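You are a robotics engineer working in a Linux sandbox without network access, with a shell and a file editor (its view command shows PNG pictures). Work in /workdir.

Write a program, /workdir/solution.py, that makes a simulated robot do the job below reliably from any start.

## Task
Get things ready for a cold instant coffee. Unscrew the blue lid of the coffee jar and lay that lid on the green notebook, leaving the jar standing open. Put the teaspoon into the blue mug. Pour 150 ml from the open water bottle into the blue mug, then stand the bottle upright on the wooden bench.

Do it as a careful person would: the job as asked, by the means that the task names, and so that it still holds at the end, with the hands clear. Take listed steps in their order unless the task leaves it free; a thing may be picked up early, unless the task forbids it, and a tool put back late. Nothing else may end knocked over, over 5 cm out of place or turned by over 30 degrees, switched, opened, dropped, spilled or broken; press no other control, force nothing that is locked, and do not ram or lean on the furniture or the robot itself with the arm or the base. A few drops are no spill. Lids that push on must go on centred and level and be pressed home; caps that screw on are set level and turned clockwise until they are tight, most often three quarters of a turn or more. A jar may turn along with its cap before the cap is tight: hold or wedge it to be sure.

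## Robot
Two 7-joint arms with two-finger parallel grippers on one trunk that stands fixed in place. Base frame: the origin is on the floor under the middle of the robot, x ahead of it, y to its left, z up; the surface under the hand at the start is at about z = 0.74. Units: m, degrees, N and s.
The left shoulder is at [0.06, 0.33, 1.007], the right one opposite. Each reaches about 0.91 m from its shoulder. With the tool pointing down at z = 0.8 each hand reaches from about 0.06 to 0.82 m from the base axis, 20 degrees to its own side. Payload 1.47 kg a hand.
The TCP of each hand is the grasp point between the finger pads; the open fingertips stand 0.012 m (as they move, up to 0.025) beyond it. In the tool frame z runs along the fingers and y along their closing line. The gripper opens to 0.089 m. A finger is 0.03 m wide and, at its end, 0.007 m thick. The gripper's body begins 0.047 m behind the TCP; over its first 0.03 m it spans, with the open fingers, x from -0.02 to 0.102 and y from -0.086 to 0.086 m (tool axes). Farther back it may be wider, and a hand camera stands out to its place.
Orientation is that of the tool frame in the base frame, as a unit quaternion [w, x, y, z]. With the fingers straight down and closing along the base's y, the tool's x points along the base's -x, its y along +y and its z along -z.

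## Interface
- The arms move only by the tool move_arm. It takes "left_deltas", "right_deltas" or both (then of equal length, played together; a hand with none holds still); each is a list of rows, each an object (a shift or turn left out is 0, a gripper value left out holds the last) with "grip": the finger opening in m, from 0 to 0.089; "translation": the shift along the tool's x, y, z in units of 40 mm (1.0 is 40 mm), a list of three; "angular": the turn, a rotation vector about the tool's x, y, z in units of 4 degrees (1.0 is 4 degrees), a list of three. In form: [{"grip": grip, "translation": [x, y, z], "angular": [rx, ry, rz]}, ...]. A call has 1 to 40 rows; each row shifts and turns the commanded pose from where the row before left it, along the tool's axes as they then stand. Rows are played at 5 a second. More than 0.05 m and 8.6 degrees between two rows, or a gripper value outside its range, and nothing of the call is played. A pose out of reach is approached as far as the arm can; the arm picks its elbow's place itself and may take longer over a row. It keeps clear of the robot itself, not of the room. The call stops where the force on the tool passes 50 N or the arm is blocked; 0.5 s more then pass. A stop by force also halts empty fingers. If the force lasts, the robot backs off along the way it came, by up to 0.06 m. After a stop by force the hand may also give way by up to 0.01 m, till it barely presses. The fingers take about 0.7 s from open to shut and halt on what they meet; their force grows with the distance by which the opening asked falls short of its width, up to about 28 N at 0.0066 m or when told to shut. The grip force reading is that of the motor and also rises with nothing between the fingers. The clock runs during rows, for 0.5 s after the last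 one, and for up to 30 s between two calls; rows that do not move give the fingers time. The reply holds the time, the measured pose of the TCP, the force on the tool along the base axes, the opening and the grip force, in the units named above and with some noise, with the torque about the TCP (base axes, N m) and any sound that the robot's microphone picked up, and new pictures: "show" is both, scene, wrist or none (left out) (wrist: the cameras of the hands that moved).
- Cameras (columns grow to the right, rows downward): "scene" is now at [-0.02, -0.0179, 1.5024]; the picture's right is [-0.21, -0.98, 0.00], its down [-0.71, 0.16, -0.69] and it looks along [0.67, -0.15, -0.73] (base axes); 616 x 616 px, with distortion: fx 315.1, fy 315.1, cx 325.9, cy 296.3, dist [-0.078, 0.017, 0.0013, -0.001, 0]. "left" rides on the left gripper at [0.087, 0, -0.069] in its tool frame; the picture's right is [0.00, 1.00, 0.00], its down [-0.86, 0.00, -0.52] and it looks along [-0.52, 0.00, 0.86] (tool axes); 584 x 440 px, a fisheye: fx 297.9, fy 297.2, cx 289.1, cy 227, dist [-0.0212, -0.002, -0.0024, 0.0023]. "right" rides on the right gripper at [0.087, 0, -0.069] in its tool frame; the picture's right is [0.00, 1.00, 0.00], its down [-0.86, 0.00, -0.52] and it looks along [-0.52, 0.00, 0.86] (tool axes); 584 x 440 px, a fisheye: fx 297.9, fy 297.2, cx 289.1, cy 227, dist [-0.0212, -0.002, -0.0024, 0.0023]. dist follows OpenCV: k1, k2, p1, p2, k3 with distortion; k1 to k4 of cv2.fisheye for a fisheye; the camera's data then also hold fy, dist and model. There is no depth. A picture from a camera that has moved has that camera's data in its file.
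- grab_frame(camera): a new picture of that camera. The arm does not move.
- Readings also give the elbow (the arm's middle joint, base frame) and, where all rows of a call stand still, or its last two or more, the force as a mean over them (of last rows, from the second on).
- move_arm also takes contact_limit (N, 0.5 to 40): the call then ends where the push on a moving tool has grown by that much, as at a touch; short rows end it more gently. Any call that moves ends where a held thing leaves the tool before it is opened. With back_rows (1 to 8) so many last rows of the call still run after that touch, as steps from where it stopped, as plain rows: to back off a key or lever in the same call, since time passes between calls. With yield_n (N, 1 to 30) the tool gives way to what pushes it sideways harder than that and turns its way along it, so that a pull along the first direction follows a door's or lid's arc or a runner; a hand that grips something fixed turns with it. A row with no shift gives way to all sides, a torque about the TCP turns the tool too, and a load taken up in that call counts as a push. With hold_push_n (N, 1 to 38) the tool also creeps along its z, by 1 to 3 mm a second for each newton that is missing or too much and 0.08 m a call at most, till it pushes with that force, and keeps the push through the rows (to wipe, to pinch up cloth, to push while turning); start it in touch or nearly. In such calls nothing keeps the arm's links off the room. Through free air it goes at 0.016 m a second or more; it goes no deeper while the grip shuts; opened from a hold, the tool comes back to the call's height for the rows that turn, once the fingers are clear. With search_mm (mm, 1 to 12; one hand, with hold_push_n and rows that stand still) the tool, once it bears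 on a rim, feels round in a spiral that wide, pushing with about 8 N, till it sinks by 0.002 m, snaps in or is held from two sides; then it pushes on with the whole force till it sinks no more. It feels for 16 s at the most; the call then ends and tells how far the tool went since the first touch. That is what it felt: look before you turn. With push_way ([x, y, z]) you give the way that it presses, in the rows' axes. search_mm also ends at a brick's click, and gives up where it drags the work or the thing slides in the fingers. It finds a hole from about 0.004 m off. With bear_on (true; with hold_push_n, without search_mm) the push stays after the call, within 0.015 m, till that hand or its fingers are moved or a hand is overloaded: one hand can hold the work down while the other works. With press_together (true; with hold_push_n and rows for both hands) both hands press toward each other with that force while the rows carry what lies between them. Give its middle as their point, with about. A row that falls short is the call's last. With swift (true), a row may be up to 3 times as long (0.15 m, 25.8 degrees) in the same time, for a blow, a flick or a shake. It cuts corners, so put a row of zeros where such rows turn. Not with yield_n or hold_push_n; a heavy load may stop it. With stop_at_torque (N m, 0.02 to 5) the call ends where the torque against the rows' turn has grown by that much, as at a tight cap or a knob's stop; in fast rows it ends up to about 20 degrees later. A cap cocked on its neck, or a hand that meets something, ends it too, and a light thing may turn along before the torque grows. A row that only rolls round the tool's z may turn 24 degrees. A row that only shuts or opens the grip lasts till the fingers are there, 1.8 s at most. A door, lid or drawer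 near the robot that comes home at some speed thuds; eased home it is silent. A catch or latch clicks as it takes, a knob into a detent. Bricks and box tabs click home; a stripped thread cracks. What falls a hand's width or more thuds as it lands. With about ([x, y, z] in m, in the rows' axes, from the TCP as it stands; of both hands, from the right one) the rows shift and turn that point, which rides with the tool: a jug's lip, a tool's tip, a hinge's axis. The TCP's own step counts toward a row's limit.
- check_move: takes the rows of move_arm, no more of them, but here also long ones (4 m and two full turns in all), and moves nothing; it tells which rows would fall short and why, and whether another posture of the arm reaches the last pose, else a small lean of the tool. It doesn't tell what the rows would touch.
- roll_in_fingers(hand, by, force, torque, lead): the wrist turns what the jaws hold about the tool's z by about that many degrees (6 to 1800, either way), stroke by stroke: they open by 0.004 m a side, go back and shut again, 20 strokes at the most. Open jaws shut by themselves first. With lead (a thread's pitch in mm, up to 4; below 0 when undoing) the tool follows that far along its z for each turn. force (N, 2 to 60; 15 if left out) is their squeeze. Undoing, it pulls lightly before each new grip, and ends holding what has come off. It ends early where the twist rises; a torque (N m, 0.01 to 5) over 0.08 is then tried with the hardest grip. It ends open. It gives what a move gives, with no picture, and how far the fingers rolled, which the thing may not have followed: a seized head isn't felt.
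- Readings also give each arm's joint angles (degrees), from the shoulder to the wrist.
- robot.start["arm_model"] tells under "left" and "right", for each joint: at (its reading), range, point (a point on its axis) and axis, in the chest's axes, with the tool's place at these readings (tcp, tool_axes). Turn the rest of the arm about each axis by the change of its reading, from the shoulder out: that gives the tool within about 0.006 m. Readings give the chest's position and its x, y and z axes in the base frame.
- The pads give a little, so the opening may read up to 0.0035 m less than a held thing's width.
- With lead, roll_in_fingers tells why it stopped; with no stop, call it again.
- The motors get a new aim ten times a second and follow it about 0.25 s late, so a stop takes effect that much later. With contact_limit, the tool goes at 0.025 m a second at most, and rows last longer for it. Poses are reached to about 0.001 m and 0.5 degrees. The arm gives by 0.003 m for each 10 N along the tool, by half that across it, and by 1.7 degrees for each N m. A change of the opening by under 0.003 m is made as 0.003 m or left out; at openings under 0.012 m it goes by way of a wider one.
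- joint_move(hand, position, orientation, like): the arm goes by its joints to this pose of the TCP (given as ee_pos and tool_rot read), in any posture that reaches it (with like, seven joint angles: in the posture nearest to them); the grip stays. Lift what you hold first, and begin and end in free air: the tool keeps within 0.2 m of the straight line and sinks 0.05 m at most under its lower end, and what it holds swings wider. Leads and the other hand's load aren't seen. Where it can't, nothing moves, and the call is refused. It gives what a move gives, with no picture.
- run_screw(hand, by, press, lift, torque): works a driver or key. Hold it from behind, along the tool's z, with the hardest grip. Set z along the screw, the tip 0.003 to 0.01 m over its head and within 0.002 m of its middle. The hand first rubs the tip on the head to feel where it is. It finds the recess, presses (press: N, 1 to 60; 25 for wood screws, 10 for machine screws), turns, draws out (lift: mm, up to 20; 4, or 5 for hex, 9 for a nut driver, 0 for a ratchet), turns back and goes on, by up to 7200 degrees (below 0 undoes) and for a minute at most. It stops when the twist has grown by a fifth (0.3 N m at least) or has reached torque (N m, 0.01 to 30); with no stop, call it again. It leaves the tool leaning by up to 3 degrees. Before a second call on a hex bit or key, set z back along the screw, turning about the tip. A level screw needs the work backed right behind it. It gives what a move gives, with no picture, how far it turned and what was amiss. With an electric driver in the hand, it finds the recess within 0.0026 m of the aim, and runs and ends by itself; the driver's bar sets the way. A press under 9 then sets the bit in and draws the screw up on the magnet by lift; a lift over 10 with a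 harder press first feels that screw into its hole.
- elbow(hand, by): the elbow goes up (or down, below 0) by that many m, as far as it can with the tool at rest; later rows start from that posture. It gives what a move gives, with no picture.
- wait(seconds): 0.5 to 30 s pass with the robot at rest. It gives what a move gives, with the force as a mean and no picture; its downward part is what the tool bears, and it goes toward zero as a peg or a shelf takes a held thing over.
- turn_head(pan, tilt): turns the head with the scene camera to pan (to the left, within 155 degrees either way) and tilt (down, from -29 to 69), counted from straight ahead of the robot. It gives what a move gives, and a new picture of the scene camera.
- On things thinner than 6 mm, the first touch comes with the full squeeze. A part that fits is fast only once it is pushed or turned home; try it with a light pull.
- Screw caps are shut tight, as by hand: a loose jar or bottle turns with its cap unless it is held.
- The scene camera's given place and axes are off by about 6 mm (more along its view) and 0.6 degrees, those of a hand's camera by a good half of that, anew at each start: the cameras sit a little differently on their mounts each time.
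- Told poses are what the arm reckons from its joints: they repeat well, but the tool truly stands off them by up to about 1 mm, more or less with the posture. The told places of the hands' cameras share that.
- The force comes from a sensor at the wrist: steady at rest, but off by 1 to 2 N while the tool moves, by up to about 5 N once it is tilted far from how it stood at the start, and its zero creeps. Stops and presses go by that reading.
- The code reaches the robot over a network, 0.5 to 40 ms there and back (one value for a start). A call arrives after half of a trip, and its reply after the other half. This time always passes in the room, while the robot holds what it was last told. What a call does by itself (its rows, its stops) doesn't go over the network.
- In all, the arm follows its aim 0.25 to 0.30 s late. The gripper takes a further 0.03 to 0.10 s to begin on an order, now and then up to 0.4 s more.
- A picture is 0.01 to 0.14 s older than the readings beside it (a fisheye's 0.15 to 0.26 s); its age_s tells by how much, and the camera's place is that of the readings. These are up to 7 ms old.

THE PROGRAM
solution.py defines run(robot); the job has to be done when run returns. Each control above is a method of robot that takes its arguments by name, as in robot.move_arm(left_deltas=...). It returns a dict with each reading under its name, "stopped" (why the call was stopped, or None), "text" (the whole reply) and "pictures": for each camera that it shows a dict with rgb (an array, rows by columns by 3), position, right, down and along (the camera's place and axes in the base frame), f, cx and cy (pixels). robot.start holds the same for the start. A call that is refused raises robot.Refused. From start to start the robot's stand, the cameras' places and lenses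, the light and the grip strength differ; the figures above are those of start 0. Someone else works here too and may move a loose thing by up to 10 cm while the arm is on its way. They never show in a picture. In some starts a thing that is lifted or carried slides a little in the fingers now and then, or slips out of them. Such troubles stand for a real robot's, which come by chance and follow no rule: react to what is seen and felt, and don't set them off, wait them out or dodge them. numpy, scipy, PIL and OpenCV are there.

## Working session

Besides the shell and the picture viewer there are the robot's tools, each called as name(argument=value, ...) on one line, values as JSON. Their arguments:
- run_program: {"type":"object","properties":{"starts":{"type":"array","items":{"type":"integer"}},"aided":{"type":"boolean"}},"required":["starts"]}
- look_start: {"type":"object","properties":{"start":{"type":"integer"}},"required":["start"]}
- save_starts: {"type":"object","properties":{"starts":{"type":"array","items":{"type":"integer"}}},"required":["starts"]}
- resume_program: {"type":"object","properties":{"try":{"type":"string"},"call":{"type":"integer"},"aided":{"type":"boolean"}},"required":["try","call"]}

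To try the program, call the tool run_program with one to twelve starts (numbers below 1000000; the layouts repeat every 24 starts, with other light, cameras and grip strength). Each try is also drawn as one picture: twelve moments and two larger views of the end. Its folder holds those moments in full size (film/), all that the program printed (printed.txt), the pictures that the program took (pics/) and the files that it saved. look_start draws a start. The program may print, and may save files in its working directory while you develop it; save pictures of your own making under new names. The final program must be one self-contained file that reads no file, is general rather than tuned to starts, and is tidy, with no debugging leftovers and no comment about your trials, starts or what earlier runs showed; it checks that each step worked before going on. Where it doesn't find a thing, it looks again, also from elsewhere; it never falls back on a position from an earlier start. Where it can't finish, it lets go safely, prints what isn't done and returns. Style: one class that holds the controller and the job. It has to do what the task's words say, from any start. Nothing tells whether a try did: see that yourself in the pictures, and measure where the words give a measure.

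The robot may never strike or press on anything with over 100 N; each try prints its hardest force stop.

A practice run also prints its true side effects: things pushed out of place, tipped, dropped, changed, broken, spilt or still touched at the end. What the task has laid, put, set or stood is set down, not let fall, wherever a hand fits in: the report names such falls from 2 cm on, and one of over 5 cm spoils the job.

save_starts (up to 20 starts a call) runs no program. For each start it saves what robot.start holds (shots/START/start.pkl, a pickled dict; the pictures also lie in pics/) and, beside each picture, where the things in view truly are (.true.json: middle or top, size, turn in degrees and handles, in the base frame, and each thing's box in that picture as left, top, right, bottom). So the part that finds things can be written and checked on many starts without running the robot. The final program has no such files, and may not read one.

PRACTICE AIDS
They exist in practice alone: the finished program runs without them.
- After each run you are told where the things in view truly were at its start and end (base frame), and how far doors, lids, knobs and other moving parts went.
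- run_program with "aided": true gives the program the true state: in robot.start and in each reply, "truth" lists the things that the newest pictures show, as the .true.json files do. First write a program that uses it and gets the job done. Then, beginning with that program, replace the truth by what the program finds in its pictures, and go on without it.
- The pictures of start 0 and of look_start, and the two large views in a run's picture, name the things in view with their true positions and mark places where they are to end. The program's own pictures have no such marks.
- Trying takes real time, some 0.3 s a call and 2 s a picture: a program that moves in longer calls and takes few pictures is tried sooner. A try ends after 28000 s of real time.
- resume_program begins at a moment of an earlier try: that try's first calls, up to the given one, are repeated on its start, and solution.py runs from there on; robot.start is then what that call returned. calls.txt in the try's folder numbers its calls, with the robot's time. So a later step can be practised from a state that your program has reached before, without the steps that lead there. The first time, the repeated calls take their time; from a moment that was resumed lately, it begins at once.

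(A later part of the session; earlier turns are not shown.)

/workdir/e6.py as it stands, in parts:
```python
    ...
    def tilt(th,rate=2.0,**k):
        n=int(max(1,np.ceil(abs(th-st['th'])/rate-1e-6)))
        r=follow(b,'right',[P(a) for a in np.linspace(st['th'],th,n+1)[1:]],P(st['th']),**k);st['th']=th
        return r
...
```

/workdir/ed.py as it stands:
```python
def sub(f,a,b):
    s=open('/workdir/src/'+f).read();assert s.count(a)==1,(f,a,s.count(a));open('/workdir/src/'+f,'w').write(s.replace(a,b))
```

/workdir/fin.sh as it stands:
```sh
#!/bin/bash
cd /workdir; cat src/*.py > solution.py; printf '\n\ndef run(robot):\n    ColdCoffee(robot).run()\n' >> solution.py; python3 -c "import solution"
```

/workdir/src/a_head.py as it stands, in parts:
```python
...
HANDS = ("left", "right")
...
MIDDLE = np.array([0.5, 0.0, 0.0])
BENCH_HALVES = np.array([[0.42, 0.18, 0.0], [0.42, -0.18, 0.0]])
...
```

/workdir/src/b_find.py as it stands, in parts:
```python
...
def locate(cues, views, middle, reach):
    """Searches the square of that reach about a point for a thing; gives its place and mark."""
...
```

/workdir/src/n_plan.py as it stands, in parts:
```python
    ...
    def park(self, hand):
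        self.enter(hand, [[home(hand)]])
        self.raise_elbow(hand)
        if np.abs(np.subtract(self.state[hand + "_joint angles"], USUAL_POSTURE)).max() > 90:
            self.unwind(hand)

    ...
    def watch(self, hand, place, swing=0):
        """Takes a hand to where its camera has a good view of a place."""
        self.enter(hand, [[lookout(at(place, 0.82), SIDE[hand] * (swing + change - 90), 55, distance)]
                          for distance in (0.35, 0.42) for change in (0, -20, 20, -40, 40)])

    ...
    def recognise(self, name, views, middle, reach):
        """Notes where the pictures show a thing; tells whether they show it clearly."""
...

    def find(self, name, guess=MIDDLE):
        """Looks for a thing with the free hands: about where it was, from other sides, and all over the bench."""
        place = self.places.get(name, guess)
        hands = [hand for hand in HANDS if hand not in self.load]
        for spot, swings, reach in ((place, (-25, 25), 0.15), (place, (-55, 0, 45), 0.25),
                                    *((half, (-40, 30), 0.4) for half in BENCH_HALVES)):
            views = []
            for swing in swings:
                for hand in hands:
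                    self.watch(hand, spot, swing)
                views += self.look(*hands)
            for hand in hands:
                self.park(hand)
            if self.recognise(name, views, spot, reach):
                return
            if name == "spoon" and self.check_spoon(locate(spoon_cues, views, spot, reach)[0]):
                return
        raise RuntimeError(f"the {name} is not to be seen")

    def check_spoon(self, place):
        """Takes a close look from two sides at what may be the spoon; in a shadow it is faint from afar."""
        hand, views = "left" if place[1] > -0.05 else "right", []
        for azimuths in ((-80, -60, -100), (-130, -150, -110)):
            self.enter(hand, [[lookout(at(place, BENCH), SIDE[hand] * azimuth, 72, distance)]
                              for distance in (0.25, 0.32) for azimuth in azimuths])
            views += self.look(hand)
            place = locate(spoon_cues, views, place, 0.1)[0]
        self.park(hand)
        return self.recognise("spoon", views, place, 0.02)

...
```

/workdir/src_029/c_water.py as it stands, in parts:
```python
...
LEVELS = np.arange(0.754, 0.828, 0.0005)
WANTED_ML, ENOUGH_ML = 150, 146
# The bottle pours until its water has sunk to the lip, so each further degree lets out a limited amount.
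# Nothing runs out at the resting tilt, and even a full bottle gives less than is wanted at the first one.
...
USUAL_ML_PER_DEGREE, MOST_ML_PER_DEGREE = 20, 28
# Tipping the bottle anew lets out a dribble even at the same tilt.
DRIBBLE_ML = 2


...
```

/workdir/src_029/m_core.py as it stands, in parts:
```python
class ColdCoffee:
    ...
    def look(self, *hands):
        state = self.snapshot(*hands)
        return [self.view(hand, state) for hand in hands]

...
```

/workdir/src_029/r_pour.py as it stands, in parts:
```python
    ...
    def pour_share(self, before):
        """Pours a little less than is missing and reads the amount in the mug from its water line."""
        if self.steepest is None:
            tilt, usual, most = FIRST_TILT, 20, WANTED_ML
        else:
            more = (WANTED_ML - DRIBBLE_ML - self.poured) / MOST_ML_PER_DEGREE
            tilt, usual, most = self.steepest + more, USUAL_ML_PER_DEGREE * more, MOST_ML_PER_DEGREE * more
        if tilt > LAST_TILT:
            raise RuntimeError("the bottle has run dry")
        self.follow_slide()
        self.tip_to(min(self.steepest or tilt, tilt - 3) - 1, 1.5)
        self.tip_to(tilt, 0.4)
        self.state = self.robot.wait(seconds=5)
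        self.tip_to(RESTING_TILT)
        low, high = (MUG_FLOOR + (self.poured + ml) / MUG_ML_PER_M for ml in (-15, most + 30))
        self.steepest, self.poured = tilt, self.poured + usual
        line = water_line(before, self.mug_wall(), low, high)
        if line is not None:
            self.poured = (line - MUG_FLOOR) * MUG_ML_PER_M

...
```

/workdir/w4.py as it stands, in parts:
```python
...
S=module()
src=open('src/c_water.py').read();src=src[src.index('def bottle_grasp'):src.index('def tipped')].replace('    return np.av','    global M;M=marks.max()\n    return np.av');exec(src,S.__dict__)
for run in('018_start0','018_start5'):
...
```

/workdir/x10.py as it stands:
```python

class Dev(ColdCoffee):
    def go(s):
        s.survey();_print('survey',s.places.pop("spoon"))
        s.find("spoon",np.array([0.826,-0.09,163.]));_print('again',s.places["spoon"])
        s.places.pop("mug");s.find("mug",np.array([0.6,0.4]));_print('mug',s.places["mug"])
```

```bash
cd /workdir; python3 - <<'P'
from ed import sub
t=open('src/n_plan.py').read()
a=t.index('    def find(self, name');b=t.index('    def check_spoon(')
t=t[:a]+'''    def find(self, name, guess=MIDDLE):
        """Looks for a thing about where it was, then from other sides, and at last all over the bench."""
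        place = self.places.get(name, guess)
        for spot, swings, reach in ((place, (-25, 25), 0.15), (place, (-55, 0, 45), 0.25),
                                    *((half, (-40, 30), 0.4) for half in BENCH_HALVES)):
            try:
                if self.search(name, spot, swings, reach):
                    return
            except RuntimeError as setback:
                # Only a setback that has befallen a thing ends the search; a lookout out of reach does not.
                if setback.args[1:]:
                    raise
        raise RuntimeError(f"the {name} is not to be seen")

    def search(self, name, spot, swings, reach):
        """Looks about a spot with the free hands from several sides; tells whether the thing is there."""
        hands, views = [hand for hand in HANDS if hand not in self.load], []
        for swing in swings:
            for hand in hands:
                self.watch(hand, spot, swing)
            views += self.look(*hands)
        for hand in hands:
            self.park(hand)
        return (self.recognise(name, views, spot, reach)
                or name == "spoon" and self.check_spoon(locate(spoon_cues, views, spot, reach)[0]))

'''+t[b:]
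open('src/n_plan.py','w').write(t)
sub('c_water.py','''WANTED_ML, ENOUGH_ML = 150, 146
''','''# Too much cannot be taken back: a pour aims a little short, and none follows once the amount is nearly right.
WANTED_ML, AIMED_ML, ENOUGH_ML = 150, 148, 144
''')
sub('c_water.py','''# Tipping the bottle anew lets out a dribble even at the same tilt.
DRIBBLE_ML = 2
''','')
sub('r_pour.py','(WANTED_ML - DRIBBLE_ML - self.poured)','(AIMED_ML - self.poured)')
P
./mk.sh x10.py && echo ok
```

```text
ok
```

run_program(starts=[120028], aided=true)

```text
start 120028: the program ran to its end; ended at 177 s after 461 calls; force stops 0; side effects: none; picture: runs/035_start120028/film.png
truly, at the start (base frame, m): coffee jar middle [0.34, 0.07, 0.821], turned -90.0 degrees; teaspoon middle [0.33, 0.25, 0.747], turned -90.0 degrees; mug middle [0.35, -0.118, 0.787], turned -90.0 degrees; water bottle middle [0.54, 0.05, 0.846], turned -90.0 degrees; work bench top [0.735, 0.27, 0.74], turned -90.0 degrees; lid middle [0.34, 0.07, 0.893], turned -90.0 degrees; notebook middle [0.58, -0.13, 0.747], turned -90.0 degrees; half-built keyboard middle [0.525, 0.34, 0.75], turned -87.0 degrees
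truly, at the end (base frame, m): coffee jar middle [0.34, 0.07, 0.821], turned -90.0 degrees; teaspoon middle [0.33, 0.25, 0.747], turned -90.0 degrees; mug middle [0.35, -0.118, 0.787], turned -90.0 degrees; water bottle middle [0.54, 0.05, 0.846], turned -90.0 degrees; work bench top [0.735, 0.27, 0.74], turned -90.0 degrees; lid middle [0.34, 0.07, 0.893], turned -90.0 degrees; alt key socket middle [0.49, 0.29, 0.747], slid to -0.0 (shut 0.0, open 0.0); comma key socket middle [0.508, 0.306, 0.747], slid to -0.0 (shut 0.0, open 0.0); half-built keyboard middle [0.525, 0.34, 0.75], turned -87.0 degrees; letter keycap middle [0.521, 0.411, 0.768], turned -90.0 degrees; letter keycap middle [0.52, 0.43, 0.768], turned -90.0 degrees; letter keycap middle [0.54, 0.417, 0.768], turned -90.0 degrees; letter keycap middle [0.519, 0.449, 0.768], turned -90.0 degrees; letter keycap middle [0.539, 0.436, 0.768], turned -90.0 degrees; letter keycap middle [0.538, 0.455, 0.768], turned -90.0 degrees; notebook middle [0.58, -0.13, 0.747], turned -90.0 degrees
truly, parts that move: right key socket slides from 0 (shut) to 0 (open) mm: -0 at the start, -0 to -0 on the way, -0 at the end; down key socket slides from 0 (shut) to 0 (open) mm: -0 at the start, -0 to -0 on the way, -0 at the end; left key socket slides from 0 (shut) to 0 (open) mm: -0 at the start, -0 to -0 on the way, -0 at the end; ctrl key socket slides from 0 (shut) to 0 (open) mm: -0 at the start, -0 to -0 on the way, -0 at the end; end key socket slides from 0 (shut) to 0 (open) mm: -0 at the start, -0 to -0 on the way, -0 at the end; up key socket slides from 0 (shut) to 0 (open) mm: -0 at the start, -0 to -0 on the way, -0 at the end; fn key socket slides from 0 (shut) to 0 (open) mm: -0 at the start, -0 to -0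 on the way, -0 at the end; slash key socket slides from 0 (shut) to 0 (open) mm: -0 at the start, -0 to -0 on the way, -0 at the end
survey [  0.3359   0.2702 -94.2936]
again [  0.3311   0.2741 -88.4926]
mug [ 0.3475 -0.1039]
```

```bash
cd /workdir; cp solution_029.py solution.py; grep -E 'locate (spoon|mug)|check_spoon|STOP|Error|unwind|make_room' runs/035_*/trace.txt | sed 's/  */ /g; s/\[[^[]*\]$//' | awk '$2!="locate"||$4!=2||$5=="0.020"||$5=="0.100"' | cut -c1-80
```

```text
6 locate mug 8 0.700 [ 0.3498 -0.1014] 0.686 
6 locate spoon 4 0.700 [ 0.3359 0.2702 -94.2936] 0.620 
60 locate spoon 4 0.150 [0.7071 0.0027 4.5589] 0.285 
60 locate spoon 4 0.150 [0.7071 0.0027 4.5589] 0.285 
64 locate spoon 1 0.100 [ 0.8149 0.077 -131.2967] 0.421 
117 unwind left 
225 unwind left 
281 locate spoon 4 0.400 [ 0.3311 0.2741 -88.4926] 0.544 
321 locate mug 4 0.150 [0.6795 0.3158] 0.333 
405 unwind left 
461 locate mug 4 0.400 [ 0.3475 -0.1039] 0.618 
```

```bash
cd /workdir; ./fin.sh; cp solution.py solution_036.py; awk 'length>120{print FNR": "length}' solution.py; grep -nE 'Dev|trace|DRIBBLE|open\(' solution.py; tail -3 solution.py; wc -l solution.py
```

```text
def run(robot):
    ColdCoffee(robot).run()
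1140 solution.py
```

run_program(starts=[120028,7204,7213,7215,7217,14410,14419,21612,21614,28816,36020,43223])

```text
start 120028: the program ran to its end; ended at 513 s after 210 calls; force stops 0; side effects: none; picture: runs/036_start120028/film.png
truly, at the start (base frame, m): coffee jar middle [0.34, 0.07, 0.821], turned -90.0 degrees; teaspoon middle [0.33, 0.25, 0.747], turned -90.0 degrees; mug middle [0.35, -0.118, 0.787], turned -90.0 degrees; water bottle middle [0.54, 0.05, 0.846], turned -90.0 degrees; work bench top [0.735, 0.27, 0.74], turned -90.0 degrees; lid middle [0.34, 0.07, 0.893], turned -90.0 degrees; notebook middle [0.58, -0.13, 0.747], turned -90.0 degrees; half-built keyboard middle [0.525, 0.34, 0.75], turned -87.0 degrees
truly, at the end (base frame, m): coffee jar middle [0.34, 0.072, 0.821], turned -86.0 degrees; teaspoon middle [0.368, -0.096, 0.809], turned -159.0 degrees; mug middle [0.35, -0.118, 0.787], turned -90.0 degrees; water bottle middle [0.541, 0.051, 0.846], turned -94.0 degrees; work bench top [0.735, 0.27, 0.74], turned -90.0 degrees; half-built keyboard middle [0.525, 0.34, 0.75], turned -87.0 degrees; letter keycap middle [0.521, 0.411, 0.768], turned -90.0 degrees; letter keycap middle [0.52, 0.43, 0.768], turned -90.0 degrees; letter keycap middle [0.54, 0.417, 0.768], turned -90.0 degrees; lid middle [0.578, -0.131, 0.767], turned -78.0 degrees; letter keycap middle [0.519, 0.449, 0.768], turned -90.0 degrees; letter keycap middle [0.539, 0.436, 0.768], turned -90.0 degrees; letter keycap middle [0.538, 0.455, 0.768], turned -90.0 degrees; notebook middle [0.58, -0.13, 0.747], turned -90.0 degrees; red key switch middle [0.642, 0.285, 0.749], turned -96.0 degrees; red key switch middle [0.638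, 0.319, 0.749], turned -118.0 degrees
truly, parts that move: right key socket slides from 0 (shut) to 0 (open) mm: -0 at the start, -0 to -0 on the way, -0 at the end; down key socket slides from 0 (shut) to 0 (open) mm: -0 at the start, -0 to -0 on the way, -0 at the end; left key socket slides from 0 (shut) to 0 (open) mm: -0 at the start, -0 to -0 on the way, -0 at the end; ctrl key socket slides from 0 (shut) to 0 (open) mm: -0 at the start, -0 to -0 on the way, -0 at the end; end key socket slides from 0 (shut) to 0 (open) mm: -0 at the start, -0 to -0 on the way, -0 at the end; up key socket slides from 0 (shut) to 0 (open) mm: -0 at the start, -0 to -0 on the way, -0 at the end; fn key socket slides from 0 (shut) to 0 (open) mm: -0 at the start, -0 to -0 on the way, -0 at the end; slash key socket slides from 0 (shut) to 0 (open) mm: -0 at the start, -0 to -0 on the way, -0 at the end
Done; the mug holds about 150 ml.

start 7204: the program ran to its end; ended at 514 s after 209 calls; force stops 0; side effects: none; picture: runs/036_start7204/film.png
truly, at the start (base frame, m): coffee jar middle [0.34, 0.07, 0.821], turned -90.0 degrees; teaspoon middle [0.33, 0.25, 0.747], turned -90.0 degrees; mug middle [0.35, -0.118, 0.787], turned -90.0 degrees; water bottle middle [0.54, 0.05, 0.846], turned -90.0 degrees; work bench top [0.735, 0.27, 0.74], turned -90.0 degrees; lid middle [0.34, 0.07, 0.893], turned -90.0 degrees; half-built keyboard middle [0.525, 0.34, 0.75], turned -87.0 degrees; letter keycap middle [0.521, 0.411, 0.768], turned -90.0 degrees; letter keycap middle [0.52, 0.43, 0.768], turned -90.0 degrees; letter keycap middle [0.54, 0.417, 0.768], turned -90.0 degrees; notebook middle [0.58, -0.13, 0.747], turned -90.0 degrees; letter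 keycap middle [0.519, 0.449, 0.768], turned -90.0 degrees; letter keycap middle [0.539, 0.436, 0.768], turned -90.0 degrees; letter keycap middle [0.538, 0.455, 0.768], turned -90.0 degrees; red key switch middle [0.642, 0.285, 0.749], turned -96.0 degrees; red key switch middle [0.648, 0.253, 0.749], turned -85.0 degrees
truly, at the end (base frame, m): coffee jar middle [0.34, 0.072, 0.821], turned -86.0 degrees; teaspoon middle [0.366, -0.094, 0.808], turned -161.0 degrees; mug middle [0.35, -0.118, 0.787], turned -90.0 degrees; water bottle middle [0.539, 0.049, 0.846], turned -87.0 degrees; work bench top [0.735, 0.27, 0.74], turned -90.0 degrees; half-built keyboard middle [0.525, 0.34, 0.75], turned -87.0 degrees; letter keycap middle [0.521, 0.411, 0.768], turned -90.0 degrees; letter keycap middle [0.52, 0.43, 0.768], turned -90.0 degrees; letter keycap middle [0.54, 0.417, 0.768], turned -90.0 degrees; lid middle [0.578, -0.132, 0.767], turned -78.0 degrees; letter keycap middle [0.519, 0.449, 0.768], turned -90.0 degrees; letter keycap middle [0.539, 0.436, 0.768], turned -90.0 degrees; letter keycap middle [0.538, 0.455, 0.768], turned -90.0 degrees; notebook middle [0.58, -0.13, 0.747], turned -90.0 degrees; red key switch middle [0.642, 0.285, 0.749], turned -96.0 degrees; red key switch middle [0.638, 0.319, 0.749], turned -118.0 degrees
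truly, parts that move: right key socket slides from 0 (shut) to 0 (open) mm: -0 at the start, -0 to -0 on the way, -0 at the end; down key socket slides from 0 (shut) to 0 (open) mm: -0 at the start, -0 to -0 on the way, -0 at the end; left key socket slides from 0 (shut) to 0 (open) mm: -0 at the start, -0 to -0 on the way, -0 at the end; ctrl key socket slides from 0 (shut) to 0 (open) mm: -0 at the start, -0 to -0 on the way, -0 at the end; end key socket slides from 0 (shut) to 0 (open) mm: -0 at the start, -0 to -0 on the way, -0 at the end; shift key socket slides from 0 (shut) to 0 (open) mm: -0 at the start, -0 to -0 on the way, -0 at the end; fn key socket slides from 0 (shut) to 0 (open) mm: -0 at the start, -0 to -0 on the way, -0 at the end; page down key socket slides from 0 (shut) to 0 (open) mm: -0 at the start, -0 to -0 on the way, -0 at the end
Done; the mug holds about 153 ml.

start 7213: the program ran to its end; ended at 542 s after 218 calls; force stops 0; side effects: none; picture: runs/036_start7213/film.png
truly, at the start (base frame, m): coffee jar middle [0.34, 0.07, 0.821], turned -90.0 degrees; teaspoon middle [0.33, 0.25, 0.747], turned -90.0 degrees; mug middle [0.35, -0.118, 0.787], turned -90.0 degrees; water bottle middle [0.54, 0.05, 0.846], turned -90.0 degrees; work bench top [0.735, 0.27, 0.74], turned -90.0 degrees; lid middle [0.34, 0.07, 0.893], turned -90.0 degrees; letter keycap middle [0.521, 0.411, 0.768], turned -90.0 degrees; half-built keyboard middle [0.525, 0.34, 0.75], turned -87.0 degrees; letter keycap middle [0.52, 0.43, 0.768], turned -90.0 degrees; letter keycap middle [0.54, 0.417, 0.768], turned -90.0 degrees; letter keycap middle [0.519, 0.449, 0.768], turned -90.0 degrees; letter keycap middle [0.539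, 0.436, 0.768], turned -90.0 degrees; letter keycap middle [0.538, 0.455, 0.768], turned -90.0 degrees; red key switch middle [0.638, 0.319, 0.749], turned -118.0 degrees; red key switch middle [0.642, 0.285, 0.749], turned -96.0 degrees; red key switch middle [0.648, 0.253, 0.749], turned -85.0 degrees
truly, at the end (base frame, m): coffee jar middle [0.341, 0.071, 0.821], turned -86.0 degrees; teaspoon middle [0.368, -0.093, 0.809], turned -160.0 degrees; mug middle [0.35, -0.118, 0.787], turned -90.0 degrees; water bottle middle [0.54, 0.05, 0.846], turned -90.0 degrees; work bench top [0.735, 0.27, 0.74], turned -90.0 degrees; half-built keyboard middle [0.525, 0.34, 0.75], turned -87.0 degrees; letter keycap middle [0.521, 0.411, 0.768], turned -90.0 degrees; letter keycap middle [0.52, 0.43, 0.768], turned -90.0 degrees; letter keycap middle [0.54, 0.417, 0.768], turned -90.0 degrees; lid middle [0.577, -0.133, 0.767], turned -80.0 degrees; letter keycap middle [0.519, 0.449, 0.768], turned -90.0 degrees; letter keycap middle [0.539, 0.436, 0.768], turned -90.0 degrees; letter keycap middle [0.538, 0.455, 0.768], turned -90.0 degrees; notebook middle [0.58, -0.13, 0.747], turned -90.0 degrees; red key switch middle [0.642, 0.285, 0.749], turned -96.0 degrees; red key switch middle [0.638, 0.319, 0.749], turned -118.0 degrees
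truly, parts that move: right key socket slides from 0 (shut) to 0 (open) mm: -0 at the start, -0 to -0 on the way, -0 at the end; down key socket slides from 0 (shut) to 0 (open) mm: -0 at the start, -0 to -0 on the way, -0 at the end; left key socket slides from 0 (shut) to 0 (open) mm: -0 at the start, -0 to -0 on the way, -0 at the end; ctrl key socket slides from 0 (shut) to 0 (open) mm: -0 at the start, -0 to -0 on the way, -0 at the end; end key socket slides from 0 (shut) to 0 (open) mm: -0 at the start, -0 to -0 on the way, -0 at the end; up key socket slides from 0 (shut) to 0 (open) mm: -0 at the start, -0 to -0 on the way, -0 at the end; shift key socket slides from 0 (shut) to 0 (open) mm: -0 at the start, -0 to -0 on the way, -0 at the end; fn key socket slides from 0 (shut) to 0 (open) mm: -0 at the start, -0 to -0 on the way, -0 at the end
Done; the mug holds about 145 ml.

start 7215: the program ran to its end; ended at 532 s after 215 calls; force stops 0; side effects: none; picture: runs/036_start7215/film.png
truly, at the start (base frame, m): coffee jar middle [0.34, 0.07, 0.821], turned -90.0 degrees; teaspoon middle [0.33, 0.25, 0.747], turned -90.0 degrees; mug middle [0.35, -0.118, 0.787], turned -90.0 degrees; water bottle middle [0.54, 0.05, 0.846], turned -90.0 degrees; work bench top [0.735, 0.27, 0.74], turned -90.0 degrees; lid middle [0.34, 0.07, 0.893], turned -90.0 degrees; notebook middle [0.58, -0.13, 0.747], turned -90.0 degrees; half-built keyboard middle [0.525, 0.34, 0.75], turned -87.0 degrees; letter keycap middle [0.521, 0.411, 0.768], turned -90.0 degrees; letter keycap middle [0.52, 0.43, 0.768], turned -90.0 degrees; letter keycap middle [0.54, 0.417, 0.768], turned -90.0 degrees; letter keycap middle [0.539, 0.436, 0.768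], turned -90.0 degrees; letter keycap middle [0.519, 0.449, 0.768], turned -90.0 degrees; letter keycap middle [0.538, 0.455, 0.768], turned -90.0 degrees; red key switch middle [0.642, 0.285, 0.749], turned -96.0 degrees; red key switch middle [0.648, 0.253, 0.749], turned -85.0 degrees
truly, at the end (base frame, m): coffee jar middle [0.34, 0.071, 0.821], turned -86.0 degrees; teaspoon middle [0.366, -0.096, 0.808], turned -161.0 degrees; mug middle [0.35, -0.118, 0.787], turned -90.0 degrees; water bottle middle [0.541, 0.05, 0.846], turned -90.0 degrees; work bench top [0.735, 0.27, 0.74], turned -90.0 degrees; half-built keyboard middle [0.525, 0.34, 0.75], turned -87.0 degrees; letter keycap middle [0.521, 0.411, 0.768], turned -90.0 degrees; letter keycap middle [0.52, 0.43, 0.768], turned -90.0 degrees; letter keycap middle [0.54, 0.417, 0.768], turned -90.0 degrees; lid middle [0.579, -0.132, 0.767], turned -79.0 degrees; letter keycap middle [0.519, 0.449, 0.768], turned -90.0 degrees; letter keycap middle [0.539, 0.436, 0.768], turned -90.0 degrees; letter keycap middle [0.538, 0.455, 0.768], turned -90.0 degrees; notebook middle [0.58, -0.13, 0.747], turned -90.0 degrees; red key switch middle [0.642, 0.285, 0.749], turned -96.0 degrees; red key switch middle [0.638, 0.319, 0.749], turned -118.0 degrees
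truly, parts that move: right key socket slides from 0 (shut) to 0 (open) mm: -0 at the start, -0 to -0 on the way, -0 at the end; down key socket slides from 0 (shut) to 0 (open) mm: -0 at the start, -0 to -0 on the way, -0 at the end; left key socket slides from 0 (shut) to 0 (open) mm: -0 at the start, -0 to -0 on the way, -0 at the end; ctrl key socket slides from 0 (shut) to 0 (open) mm: -0 at the start, -0 to -0 on the way, -0 at the end; end key socket slides from 0 (shut) to 0 (open) mm: -0 at the start, -0 to -0 on the way, -0 at the end; fn key socket slides from 0 (shut) to 0 (open) mm: -0 at the start, -0 to -0 on the way, -0 at the end; alt key socket slides from 0 (shut) to 0 (open) mm: -0 at the start, -0 to -0 on the way, -0 at the end; up key socket slides from 0 (shut) to 0 (open) mm: -0 at the start, -0 to -0 on the way, -0 at the end
Done; the mug holds about 145 ml.

start 7217: the program ran to its end; ended at 1277 s after 821 calls; force stops 0; side effects: none; picture: runs/036_start7217/film.png
truly, at the start (base frame, m): coffee jar middle [0.34, 0.07, 0.821], turned -90.0 degrees; teaspoon middle [0.33, 0.25, 0.747], turned -90.0 degrees; mug middle [0.35, -0.118, 0.787], turned -90.0 degrees; water bottle middle [0.54, 0.05, 0.846], turned -90.0 degrees; work bench top [0.735, 0.27, 0.74], turned -90.0 degrees; lid middle [0.34, 0.07, 0.893], turned -90.0 degrees; half-built keyboard middle [0.525, 0.34, 0.75], turned -87.0 degrees; letter keycap middle [0.521, 0.411, 0.768], turned -90.0 degrees; notebook middle [0.58, -0.13, 0.747], turned -90.0 degrees; letter keycap middle [0.52, 0.43, 0.768], turned -90.0 degrees; letter keycap middle [0.54, 0.417, 0.768], turned -90.0 degrees; letter keycap middle [0.539, 0.436, 0.768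], turned -90.0 degrees; letter keycap middle [0.519, 0.449, 0.768], turned -90.0 degrees; letter keycap middle [0.538, 0.455, 0.768], turned -90.0 degrees; red key switch middle [0.642, 0.285, 0.749], turned -96.0 degrees; red key switch middle [0.648, 0.253, 0.749], turned -85.0 degrees
truly, at the end (base frame, m): coffee jar middle [0.34, 0.071, 0.821], turned -85.0 degrees; teaspoon middle [0.524, -0.016, 0.753], turned 141.0 degrees; mug middle [0.35, -0.118, 0.787], turned -90.0 degrees; water bottle middle [0.54, 0.05, 0.846], turned -90.0 degrees; work bench top [0.735, 0.27, 0.74], turned -90.0 degrees; half-built keyboard middle [0.525, 0.34, 0.75], turned -87.0 degrees; letter keycap middle [0.521, 0.411, 0.768], turned -90.0 degrees; letter keycap middle [0.52, 0.43, 0.768], turned -90.0 degrees; letter keycap middle [0.54, 0.417, 0.768], turned -90.0 degrees; lid middle [0.578, -0.132, 0.767], turned -78.0 degrees; letter keycap middle [0.519, 0.449, 0.768], turned -90.0 degrees; letter keycap middle [0.539, 0.436, 0.768], turned -90.0 degrees; letter keycap middle [0.538, 0.455, 0.768], turned -90.0 degrees; notebook middle [0.58, -0.13, 0.747], turned -90.0 degrees; red key switch middle [0.642, 0.285, 0.749], turned -96.0 degrees; red key switch middle [0.638, 0.319, 0.749], turned -118.0 degrees
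truly, parts that move: right key socket slides from 0 (shut) to 0 (open) mm: -0 at the start, -0 to -0 on the way, -0 at the end; down key socket slides from 0 (shut) to 0 (open) mm: -0 at the start, -0 to -0 on the way, -0 at the end; left key socket slides from 0 (shut) to 0 (open) mm: -0 at the start, -0 to -0 on the way, -0 at the end; ctrl key socket slides from 0 (shut) to 0 (open) mm: -0 at the start, -0 to -0 on the way, -0 at the end; end key socket slides from 0 (shut) to 0 (open) mm: -0 at the start, -0 to -0 on the way, -0 at the end; up key socket slides from 0 (shut) to 0 (open) mm: -0 at the start, -0 to -0 on the way, -0 at the end; fn key socket slides from 0 (shut) to 0 (open) mm: -0 at the start, -0 to -0 on the way, -0 at the end; shift key socket slides from 0 (shut) to 0 (open) mm: -0 at the start, -0 to -0 on the way, -0 at the end
Trying again: the spoon has slipped out of the fingers.
Trying again: the left hand has no clear way.
Trying again: the left hand has no clear way.
Trying again: the left hand has no clear way.
Trying again: the left hand has no clear way.
Trying again: the left hand has no clear way.
Trying again: the left hand has no clear way.
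Giving up: the left hand has no clear way. Not done: putting the spoon into the mug, pouring the water, standing the bottle on the bench, a last look at the lid.

start 14410: the program ran to its end; ended at 526 s after 210 calls; force stops 0; side effects: none; picture: runs/036_start14410/film.png
truly, at the start (base frame, m): coffee jar middle [0.34, 0.07, 0.821], turned -90.0 degrees; teaspoon middle [0.33, 0.25, 0.747], turned -90.0 degrees; mug middle [0.35, -0.118, 0.787], turned -90.0 degrees; water bottle middle [0.54, 0.05, 0.846], turned -90.0 degrees; work bench top [0.735, 0.27, 0.74], turned -90.0 degrees; lid middle [0.34, 0.07, 0.893], turned -90.0 degrees; left key socket middle [0.493, 0.234, 0.747], slid to -0.0 (shut 0.0, open 0.0); half-built keyboard middle [0.525, 0.34, 0.75], turned -87.0 degrees; letter keycap middle [0.521, 0.411, 0.768], turned -90.0 degrees; letter keycap middle [0.54, 0.417, 0.768], turned -90.0 degrees; letter keycap middle [0.52, 0.43, 0.768], turned -90.0 degrees; letter keycap middle [0.539, 0.436, 0.768], turned -90.0 degrees; letter keycap middle [0.519, 0.449, 0.768], turned -90.0 degrees; notebook middle [0.58, -0.13, 0.747], turned -90.0 degrees; letter keycap middle [0.538, 0.455, 0.768], turned -90.0 degrees; red key switch middle [0.642, 0.285, 0.749], turned -96.0 degrees
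truly, at the end (base frame, m): coffee jar middle [0.34, 0.07, 0.821], turned -85.0 degrees; teaspoon middle [0.367, -0.095, 0.808], turned -164.0 degrees; mug middle [0.35, -0.118, 0.787], turned -90.0 degrees; water bottle middle [0.54, 0.05, 0.846], turned -90.0 degrees; work bench top [0.735, 0.27, 0.74], turned -90.0 degrees; half-built keyboard middle [0.525, 0.34, 0.75], turned -87.0 degrees; letter keycap middle [0.521, 0.411, 0.768], turned -90.0 degrees; letter keycap middle [0.52, 0.43, 0.768], turned -90.0 degrees; letter keycap middle [0.54, 0.417, 0.768], turned -90.0 degrees; lid middle [0.577, -0.132, 0.767], turned -79.0 degrees; letter keycap middle [0.519, 0.449, 0.768], turned -90.0 degrees; letter keycap middle [0.539, 0.436, 0.768], turned -90.0 degrees; letter keycap middle [0.538, 0.455, 0.768], turned -90.0 degrees; notebook middle [0.58, -0.13, 0.747], turned -90.0 degrees; red key switch middle [0.642, 0.285, 0.749], turned -96.0 degrees; red key switch middle [0.638, 0.319, 0.749], turned -118.0 degrees
truly, parts that move: left key socket slides from 0 (shut) to 0 (open) mm: -0 at the start, -0 to -0 on the way, -0 at the end; right key socket slides from 0 (shut) to 0 (open) mm: -0 at the start, -0 to -0 on the way, -0 at the end; down key socket slides from 0 (shut) to 0 (open) mm: -0 at the start, -0 to -0 on the way, -0 at the end; ctrl key socket slides from 0 (shut) to 0 (open) mm: -0 at the start, -0 to -0 on the way, -0 at the end; end key socket slides from 0 (shut) to 0 (open) mm: -0 at the start, -0 to -0 on the way, -0 at the end; up key socket slides from 0 (shut) to 0 (open) mm: -0 at the start, -0 to -0 on the way, -0 at the end; shift key socket slides from 0 (shut) to 0 (open) mm: -0 at the start, -0 to -0 on the way, -0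 at the end; fn key socket slides from 0 (shut) to 0 (open) mm: -0 at the start, -0 to -0 on the way, -0 at the end
Done; the mug holds about 153 ml.

start 14419: the program ran to its end; ended at 579 s after 251 calls; force stops 0; side effects: none; picture: runs/036_start14419/film.png
truly, at the start (base frame, m): coffee jar middle [0.34, 0.02, 0.821], turned -90.0 degrees; teaspoon middle [0.33, 0.2, 0.747], turned -90.0 degrees; mug middle [0.35, -0.168, 0.787], turned -90.0 degrees; water bottle middle [0.54, 0.0, 0.846], turned -90.0 degrees; work bench top [0.735, 0.22, 0.74], turned -90.0 degrees; lid middle [0.34, 0.02, 0.893], turned -90.0 degrees; fn key socket middle [0.491, 0.222, 0.747], slid to -0.0 (shut 0.0, open 0.0); half-built keyboard middle [0.525, 0.29, 0.75], turned -87.0 degrees; letter keycap middle [0.521, 0.361, 0.768], turned -90.0 degrees; letter keycap middle [0.54, 0.367, 0.768], turned -90.0 degrees; letter keycap middle [0.52, 0.38, 0.768], turned -90.0 degrees; letter keycap middle [0.539, 0.386, 0.768], turned -90.0 degrees; letter keycap middle [0.519, 0.399, 0.768], turned -90.0 degrees; letter keycap middle [0.538, 0.405, 0.768], turned -90.0 degrees; red key switch middle [0.642, 0.235, 0.749], turned -96.0 degrees; red key switch middle [0.648, 0.203, 0.749], turned -85.0 degrees
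truly, at the end (base frame, m): coffee jar middle [0.34, 0.021, 0.821], turned -85.0 degrees; teaspoon middle [0.367, -0.145, 0.808], turned -161.0 degrees; mug middle [0.35, -0.168, 0.787], turned -90.0 degrees; water bottle middle [0.54, 0.0, 0.846], turned -90.0 degrees; work bench top [0.735, 0.22, 0.74], turned -90.0 degrees; letter keycap middle [0.521, 0.361, 0.768], turned -90.0 degrees; letter keycap middle [0.52, 0.38, 0.768], turned -90.0 degrees; half-built keyboard middle [0.525, 0.29, 0.75], turned -87.0 degrees; letter keycap middle [0.54, 0.367, 0.768], turned -90.0 degrees; letter keycap middle [0.519, 0.399, 0.768], turned -90.0 degrees; letter keycap middle [0.539, 0.386, 0.768], turned -90.0 degrees; lid middle [0.577, -0.184, 0.767], turned -80.0 degrees; letter keycap middle [0.538, 0.405, 0.768], turned -90.0 degrees; notebook middle [0.58, -0.18, 0.747], turned -90.0 degrees; red key switch middle [0.638, 0.269, 0.749], turned -118.0 degrees; red key switch middle [0.642, 0.235, 0.749], turned -96.0 degrees
truly, parts that move: fn key socket slides from 0 (shut) to 0 (open) mm: -0 at the start, -0 to -0 on the way, -0 at the end; ctrl key socket slides from 0 (shut) to 0 (open) mm: -0 at the start, -0 to -0 on the way, -0 at the end; left key socket slides from 0 (shut) to 0 (open) mm: -0 at the start, -0 to -0 on the way, -0 at the end; alt key socket slides from 0 (shut) to 0 (open) mm: -0 at the start, -0 to -0 on the way, -0 at the end; down key socket slides from 0 (shut) to 0 (open) mm: -0 at the start, -0 to -0 on the way, -0 at the end; shift key socket slides from 0 (shut) to 0 (open) mm: -0 at the start, -0 to -0 on the way, -0 at the end; slash key socket slides from 0 (shut) to 0 (open) mm: -0 at the start, -0 to -0 on the way, -0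 at the end; right key socket slides from 0 (shut) to 0 (open) mm: -0 at the start, -0 to -0 on the way, -0 at the end
Trying again: the spoon is not where it was.
Done; the mug holds about 153 ml.

start 21612: the program ran to its end; ended at 502 s after 203 calls; force stops 0; side effects: none; picture: runs/036_start21612/film.png
truly, at the start (base frame, m): coffee jar middle [0.34, -0.03, 0.821], turned -90.0 degrees; teaspoon middle [0.33, 0.15, 0.747], turned -90.0 degrees; mug middle [0.35, -0.218, 0.787], turned -90.0 degrees; water bottle middle [0.54, -0.05, 0.846], turned -90.0 degrees; work bench top [0.735, 0.17, 0.74], turned -90.0 degrees; lid middle [0.34, -0.03, 0.893], turned -90.0 degrees; notebook middle [0.58, -0.23, 0.747], turned -90.0 degrees
truly, at the end (base frame, m): coffee jar middle [0.339, -0.031, 0.821], turned -90.0 degrees; teaspoon middle [0.366, -0.195, 0.808], turned -161.0 degrees; mug middle [0.35, -0.218, 0.787], turned -90.0 degrees; water bottle middle [0.541, -0.051, 0.846], turned -90.0 degrees; work bench top [0.735, 0.17, 0.74], turned -90.0 degrees; letter keycap middle [0.521, 0.311, 0.768], turned -90.0 degrees; letter keycap middle [0.52, 0.33, 0.768], turned -90.0 degrees; letter keycap middle [0.519, 0.349, 0.768], turned -90.0 degrees; letter keycap middle [0.54, 0.317, 0.768], turned -90.0 degrees; letter keycap middle [0.539, 0.336, 0.768], turned -90.0 degrees; letter keycap middle [0.538, 0.355, 0.768], turned -90.0 degrees; half-built keyboard middle [0.525, 0.24, 0.75], turned -87.0 degrees; lid middle [0.579, -0.233, 0.767], turned -80.0 degrees; notebook middle [0.58, -0.23, 0.747], turned -90.0 degrees; stubby screwdriver middle [0.495, 0.46, 0.756], turned -55.0 degrees; letter keycap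 middle [0.634, 0.293, 0.749], turned -78.0 degrees
truly, parts that move: alt key socket slides from 0 (shut) to 0 (open) mm: -0 at the start, -0 to -0 on the way, -0 at the end; fn key socket slides from 0 (shut) to 0 (open) mm: -0 at the start, -0 to -0 on the way, -0 at the end; comma key socket slides from 0 (shut) to 0 (open) mm: -0 at the start, -0 to -0 on the way, -0 at the end; ctrl key socket slides from 0 (shut) to 0 (open) mm: -0 at the start, -0 to -0 on the way, -0 at the end; dot key socket slides from 0 (shut) to 0 (open) mm: -0 at the start, -0 to -0 on the way, -0 at the end; slash key socket slides from 0 (shut) to 0 (open) mm: -0 at the start, -0 to -0 on the way, -0 at the end; left key socket slides from 0 (shut) to 0 (open) mm: -0 at the start, -0 to -0 on the way, -0 at the end; letter l key socket slides from 0 (shut) to 0 (open) mm: -0 at the start, -0 to -0 on the way, -0 at the end
Done; the mug holds about 144 ml.

start 21614: the program ran to its end; ended at 516 s after 210 calls; force stops 0; side effects: none; picture: runs/036_start21614/film.png
truly, at the start (base frame, m): coffee jar middle [0.34, 0.02, 0.821], turned -90.0 degrees; teaspoon middle [0.33, 0.2, 0.747], turned -90.0 degrees; mug middle [0.35, -0.168, 0.787], turned -90.0 degrees; water bottle middle [0.54, 0.0, 0.846], turned -90.0 degrees; work bench top [0.735, 0.22, 0.74], turned -90.0 degrees; lid middle [0.34, 0.02, 0.893], turned -90.0 degrees; half-built keyboard middle [0.525, 0.29, 0.75], turned -87.0 degrees; letter keycap middle [0.521, 0.361, 0.768], turned -90.0 degrees; letter keycap middle [0.52, 0.38, 0.768], turned -90.0 degrees; letter keycap middle [0.54, 0.367, 0.768], turned -90.0 degrees
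truly, at the end (base frame, m): coffee jar middle [0.34, 0.02, 0.821], turned -85.0 degrees; teaspoon middle [0.365, -0.143, 0.808], turned -162.0 degrees; mug middle [0.35, -0.168, 0.787], turned -90.0 degrees; water bottle middle [0.542, 0.0, 0.846], turned -94.0 degrees; work bench top [0.735, 0.22, 0.74], turned -90.0 degrees; letter keycap middle [0.521, 0.361, 0.768], turned -90.0 degrees; letter keycap middle [0.52, 0.38, 0.768], turned -90.0 degrees; half-built keyboard middle [0.525, 0.29, 0.75], turned -87.0 degrees; letter keycap middle [0.54, 0.367, 0.768], turned -90.0 degrees; letter keycap middle [0.519, 0.399, 0.768], turned -90.0 degrees; letter keycap middle [0.539, 0.386, 0.768], turned -90.0 degrees; lid middle [0.578, -0.182, 0.767], turned -80.0 degrees; letter keycap middle [0.538, 0.405, 0.768], turned -90.0 degrees; notebook middle [0.58, -0.18, 0.747], turned -90.0 degrees; red key switch middle [0.638, 0.269, 0.749], turned -118.0 degrees; red key switch middle [0.642, 0.235, 0.749], turned -96.0 degrees
truly, parts that move: ctrl key socket slides from 0 (shut) to 0 (open) mm: -0 at the start, -0 to -0 on the way, -0 at the end; fn key socket slides from 0 (shut) to 0 (open) mm: -0 at the start, -0 to -0 on the way, -0 at the end; left key socket slides from 0 (shut) to 0 (open) mm: -0 at the start, -0 to -0 on the way, -0 at the end; alt key socket slides from 0 (shut) to 0 (open) mm: -0 at the start, -0 to -0 on the way, -0 at the end; down key socket slides from 0 (shut) to 0 (open) mm: -0 at the start, -0 to -0 on the way, -0 at the end; shift key socket slides from 0 (shut) to 0 (open) mm: -0 at the start, -0 to -0 on the way, -0 at the end; slash key socket slides from 0 (shut) to 0 (open) mm: -0 at the start, -0 to -0 on the way, -0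 at the end; right key socket slides from 0 (shut) to 0 (open) mm: -0 at the start, -0 to -0 on the way, -0 at the end
Done; the mug holds about 158 ml.

start 28816: the program ran to its end; ended at 559 s after 242 calls; force stops 1, the hardest at 50 N; side effects: none; picture: runs/036_start28816/film.png
truly, at the start (base frame, m): coffee jar middle [0.34, 0.02, 0.821], turned -90.0 degrees; teaspoon middle [0.33, 0.2, 0.747], turned -90.0 degrees; mug middle [0.35, -0.168, 0.787], turned -90.0 degrees; water bottle middle [0.54, 0.0, 0.846], turned -90.0 degrees; work bench top [0.735, 0.22, 0.74], turned -90.0 degrees; lid middle [0.34, 0.02, 0.893], turned -90.0 degrees; letter keycap middle [0.521, 0.361, 0.768], turned -90.0 degrees; half-built keyboard middle [0.525, 0.29, 0.75], turned -87.0 degrees; letter keycap middle [0.52, 0.38, 0.768], turned -90.0 degrees; letter keycap middle [0.54, 0.367, 0.768], turned -90.0 degrees; letter keycap middle [0.519, 0.399, 0.768], turned -90.0 degrees; letter keycap middle [0.539, 0.386, 0.768], turned -90.0 degrees; notebook middle [0.58, -0.18, 0.747], turned -90.0 degrees; letter keycap middle [0.538, 0.405, 0.768], turned -90.0 degrees
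truly, at the end (base frame, m): coffee jar middle [0.339, 0.02, 0.821], turned -85.0 degrees; teaspoon middle [0.368, -0.144, 0.809], turned -162.0 degrees; mug middle [0.35, -0.168, 0.787], turned -90.0 degrees; water bottle middle [0.539, 0.0, 0.846], turned -79.0 degrees; work bench top [0.735, 0.22, 0.74], turned -90.0 degrees; letter keycap middle [0.521, 0.361, 0.768], turned -90.0 degrees; letter keycap middle [0.52, 0.38, 0.768], turned -90.0 degrees; half-built keyboard middle [0.525, 0.29, 0.75], turned -87.0 degrees; letter keycap middle [0.54, 0.367, 0.768], turned -90.0 degrees; letter keycap middle [0.519, 0.399, 0.768], turned -90.0 degrees; letter keycap middle [0.539, 0.386, 0.768], turned -90.0 degrees; lid middle [0.578, -0.184, 0.767], turned -78.0 degrees; letter keycap middle [0.538, 0.405, 0.768], turned -90.0 degrees; notebook middle [0.58, -0.18, 0.747], turned -90.0 degrees; red key switch middle [0.638, 0.269, 0.749], turned -118.0 degrees; red key switch middle [0.642, 0.235, 0.749], turned -96.0 degrees
truly, parts that move: ctrl key socket slides from 0 (shut) to 0 (open) mm: -0 at the start, -0 to -0 on the way, -0 at the end; fn key socket slides from 0 (shut) to 0 (open) mm: -0 at the start, -0 to -0 on the way, -0 at the end; left key socket slides from 0 (shut) to 0 (open) mm: -0 at the start, -0 to -0 on the way, -0 at the end; alt key socket slides from 0 (shut) to 0 (open) mm: -0 at the start, -0 to -0 on the way, -0 at the end; down key socket slides from 0 (shut) to 0 (open) mm: -0 at the start, -0 to -0 on the way, -0 at the end; slash key socket slides from 0 (shut) to 0 (open) mm: -0 at the start, -0 to -0 on the way, -0 at the end; shift key socket slides from 0 (shut) to 0 (open) mm: -0 at the start, -0 to -0 on the way,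 -0 at the end; right key socket slides from 0 (shut) to 0 (open) mm: -0 at the start, -0 to -0 on the way, -0 at the end
Trying again: the spoon is not where it was.
Done; the mug holds about 148 ml.

start 36020: the program ran to its end; ended at 519 s after 210 calls; force stops 0; side effects: none; picture: runs/036_start36020/film.png
truly, at the start (base frame, m): coffee jar middle [0.34, 0.02, 0.821], turned -90.0 degrees; teaspoon middle [0.33, 0.2, 0.747], turned -90.0 degrees; mug middle [0.35, -0.168, 0.787], turned -90.0 degrees; water bottle middle [0.54, 0.0, 0.846], turned -90.0 degrees; work bench top [0.735, 0.22, 0.74], turned -90.0 degrees; lid middle [0.34, 0.02, 0.893], turned -90.0 degrees; half-built keyboard middle [0.525, 0.29, 0.75], turned -87.0 degrees; letter keycap middle [0.521, 0.361, 0.768], turned -90.0 degrees; letter keycap middle [0.52, 0.38, 0.768], turned -90.0 degrees; letter keycap middle [0.54, 0.367, 0.768], turned -90.0 degrees; letter keycap middle [0.539, 0.386, 0.768], turned -90.0 degrees; letter keycap middle [0.519, 0.399, 0.768], turned -90.0 degrees; letter keycap middle [0.538, 0.405, 0.768], turned -90.0 degrees; notebook middle [0.58, -0.18, 0.747], turned -90.0 degrees; red key switch middle [0.642, 0.235, 0.749], turned -96.0 degrees; red key switch middle [0.638, 0.269, 0.749], turned -118.0 degrees
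truly, at the end (base frame, m): coffee jar middle [0.34, 0.02, 0.821], turned -86.0 degrees; teaspoon middle [0.367, -0.145, 0.809], turned -161.0 degrees; mug middle [0.35, -0.168, 0.787], turned -90.0 degrees; water bottle middle [0.54, 0.0, 0.846], turned -90.0 degrees; work bench top [0.735, 0.22, 0.74], turned -90.0 degrees; letter keycap middle [0.521, 0.361, 0.768], turned -90.0 degrees; letter keycap middle [0.52, 0.38, 0.768], turned -90.0 degrees; half-built keyboard middle [0.525, 0.29, 0.75], turned -87.0 degrees; letter keycap middle [0.54, 0.367, 0.768], turned -90.0 degrees; letter keycap middle [0.519, 0.399, 0.768], turned -90.0 degrees; letter keycap middle [0.539, 0.386, 0.768], turned -90.0 degrees; lid middle [0.578, -0.182, 0.767], turned -80.0 degrees; letter keycap middle [0.538, 0.405, 0.768], turned -90.0 degrees; notebook middle [0.58, -0.18, 0.747], turned -90.0 degrees; red key switch middle [0.638, 0.269, 0.749], turned -118.0 degrees; red key switch middle [0.642, 0.235, 0.749], turned -96.0 degrees
truly, parts that move: ctrl key socket slides from 0 (shut) to 0 (open) mm: -0 at the start, -0 to -0 on the way, -0 at the end; fn key socket slides from 0 (shut) to 0 (open) mm: -0 at the start, -0 to -0 on the way, -0 at the end; left key socket slides from 0 (shut) to 0 (open) mm: -0 at the start, -0 to -0 on the way, -0 at the end; alt key socket slides from 0 (shut) to 0 (open) mm: -0 at the start, -0 to -0 on the way, -0 at the end; down key socket slides from 0 (shut) to 0 (open) mm: -0 at the start, -0 to -0 on the way, -0 at the end; shift key socket slides from 0 (shut) to 0 (open) mm: -0 at the start, -0 to -0 on the way, -0 at the end; slash key socket slides from 0 (shut) to 0 (open) mm: -0 at the start, -0 to -0 on the way, -0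 at the end; right key socket slides from 0 (shut) to 0 (open) mm: -0 at the start, -0 to -0 on the way, -0 at the end
Done; the mug holds about 146 ml.

start 43223: the program ran to its end; ended at 522 s after 209 calls; force stops 0; side effects: none; picture: runs/036_start43223/film.png
truly, at the start (base frame, m): coffee jar middle [0.34, 0.02, 0.821], turned -90.0 degrees; teaspoon middle [0.33, 0.2, 0.747], turned -90.0 degrees; mug middle [0.35, -0.168, 0.787], turned -90.0 degrees; water bottle middle [0.54, 0.0, 0.846], turned -90.0 degrees; work bench top [0.735, 0.22, 0.74], turned -90.0 degrees; lid middle [0.34, 0.02, 0.893], turned -90.0 degrees; notebook middle [0.58, -0.18, 0.747], turned -90.0 degrees
truly, at the end (base frame, m): coffee jar middle [0.339, 0.021, 0.821], turned -86.0 degrees; teaspoon middle [0.367, -0.145, 0.809], turned -164.0 degrees; mug middle [0.35, -0.168, 0.787], turned -90.0 degrees; water bottle middle [0.541, 0.0, 0.846], turned -90.0 degrees; work bench top [0.735, 0.22, 0.74], turned -90.0 degrees; letter keycap middle [0.521, 0.361, 0.768], turned -90.0 degrees; letter keycap middle [0.52, 0.38, 0.768], turned -90.0 degrees; half-built keyboard middle [0.525, 0.29, 0.75], turned -87.0 degrees; letter keycap middle [0.54, 0.367, 0.768], turned -90.0 degrees; letter keycap middle [0.519, 0.399, 0.768], turned -90.0 degrees; letter keycap middle [0.539, 0.386, 0.768], turned -90.0 degrees; lid middle [0.579, -0.184, 0.767], turned -80.0 degrees; letter keycap middle [0.538, 0.405, 0.768], turned -90.0 degrees; notebook middle [0.58, -0.18, 0.747], turned -90.0 degrees; red key switch middle [0.638, 0.269, 0.749], turned -118.0 degrees; red key switch middle [0.642, 0.235, 0.749], turned -96.0 degrees
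truly, parts that move: ctrl key socket slides from 0 (shut) to 0 (open) mm: -0 at the start, -0 to -0 on the way, -0 at the end; fn key socket slides from 0 (shut) to 0 (open) mm: -0 at the start, -0 to -0 on the way, -0 at the end; left key socket slides from 0 (shut) to 0 (open) mm: -0 at the start, -0 to -0 on the way, -0 at the end; alt key socket slides from 0 (shut) to 0 (open) mm: -0 at the start, -0 to -0 on the way, -0 at the end; down key socket slides from 0 (shut) to 0 (open) mm: -0 at the start, -0 to -0 on the way, -0 at the end; shift key socket slides from 0 (shut) to 0 (open) mm: -0 at the start, -0 to -0 on the way, -0 at the end; slash key socket slides from 0 (shut) to 0 (open) mm: -0 at the start, -0 to -0 on the way, -0 at the end; right key socket slides from 0 (shut) to 0 (open) mm: -0 at the start, -0 to -0 on the way, -0 at the end
Done; the mug holds about 147 ml.
```

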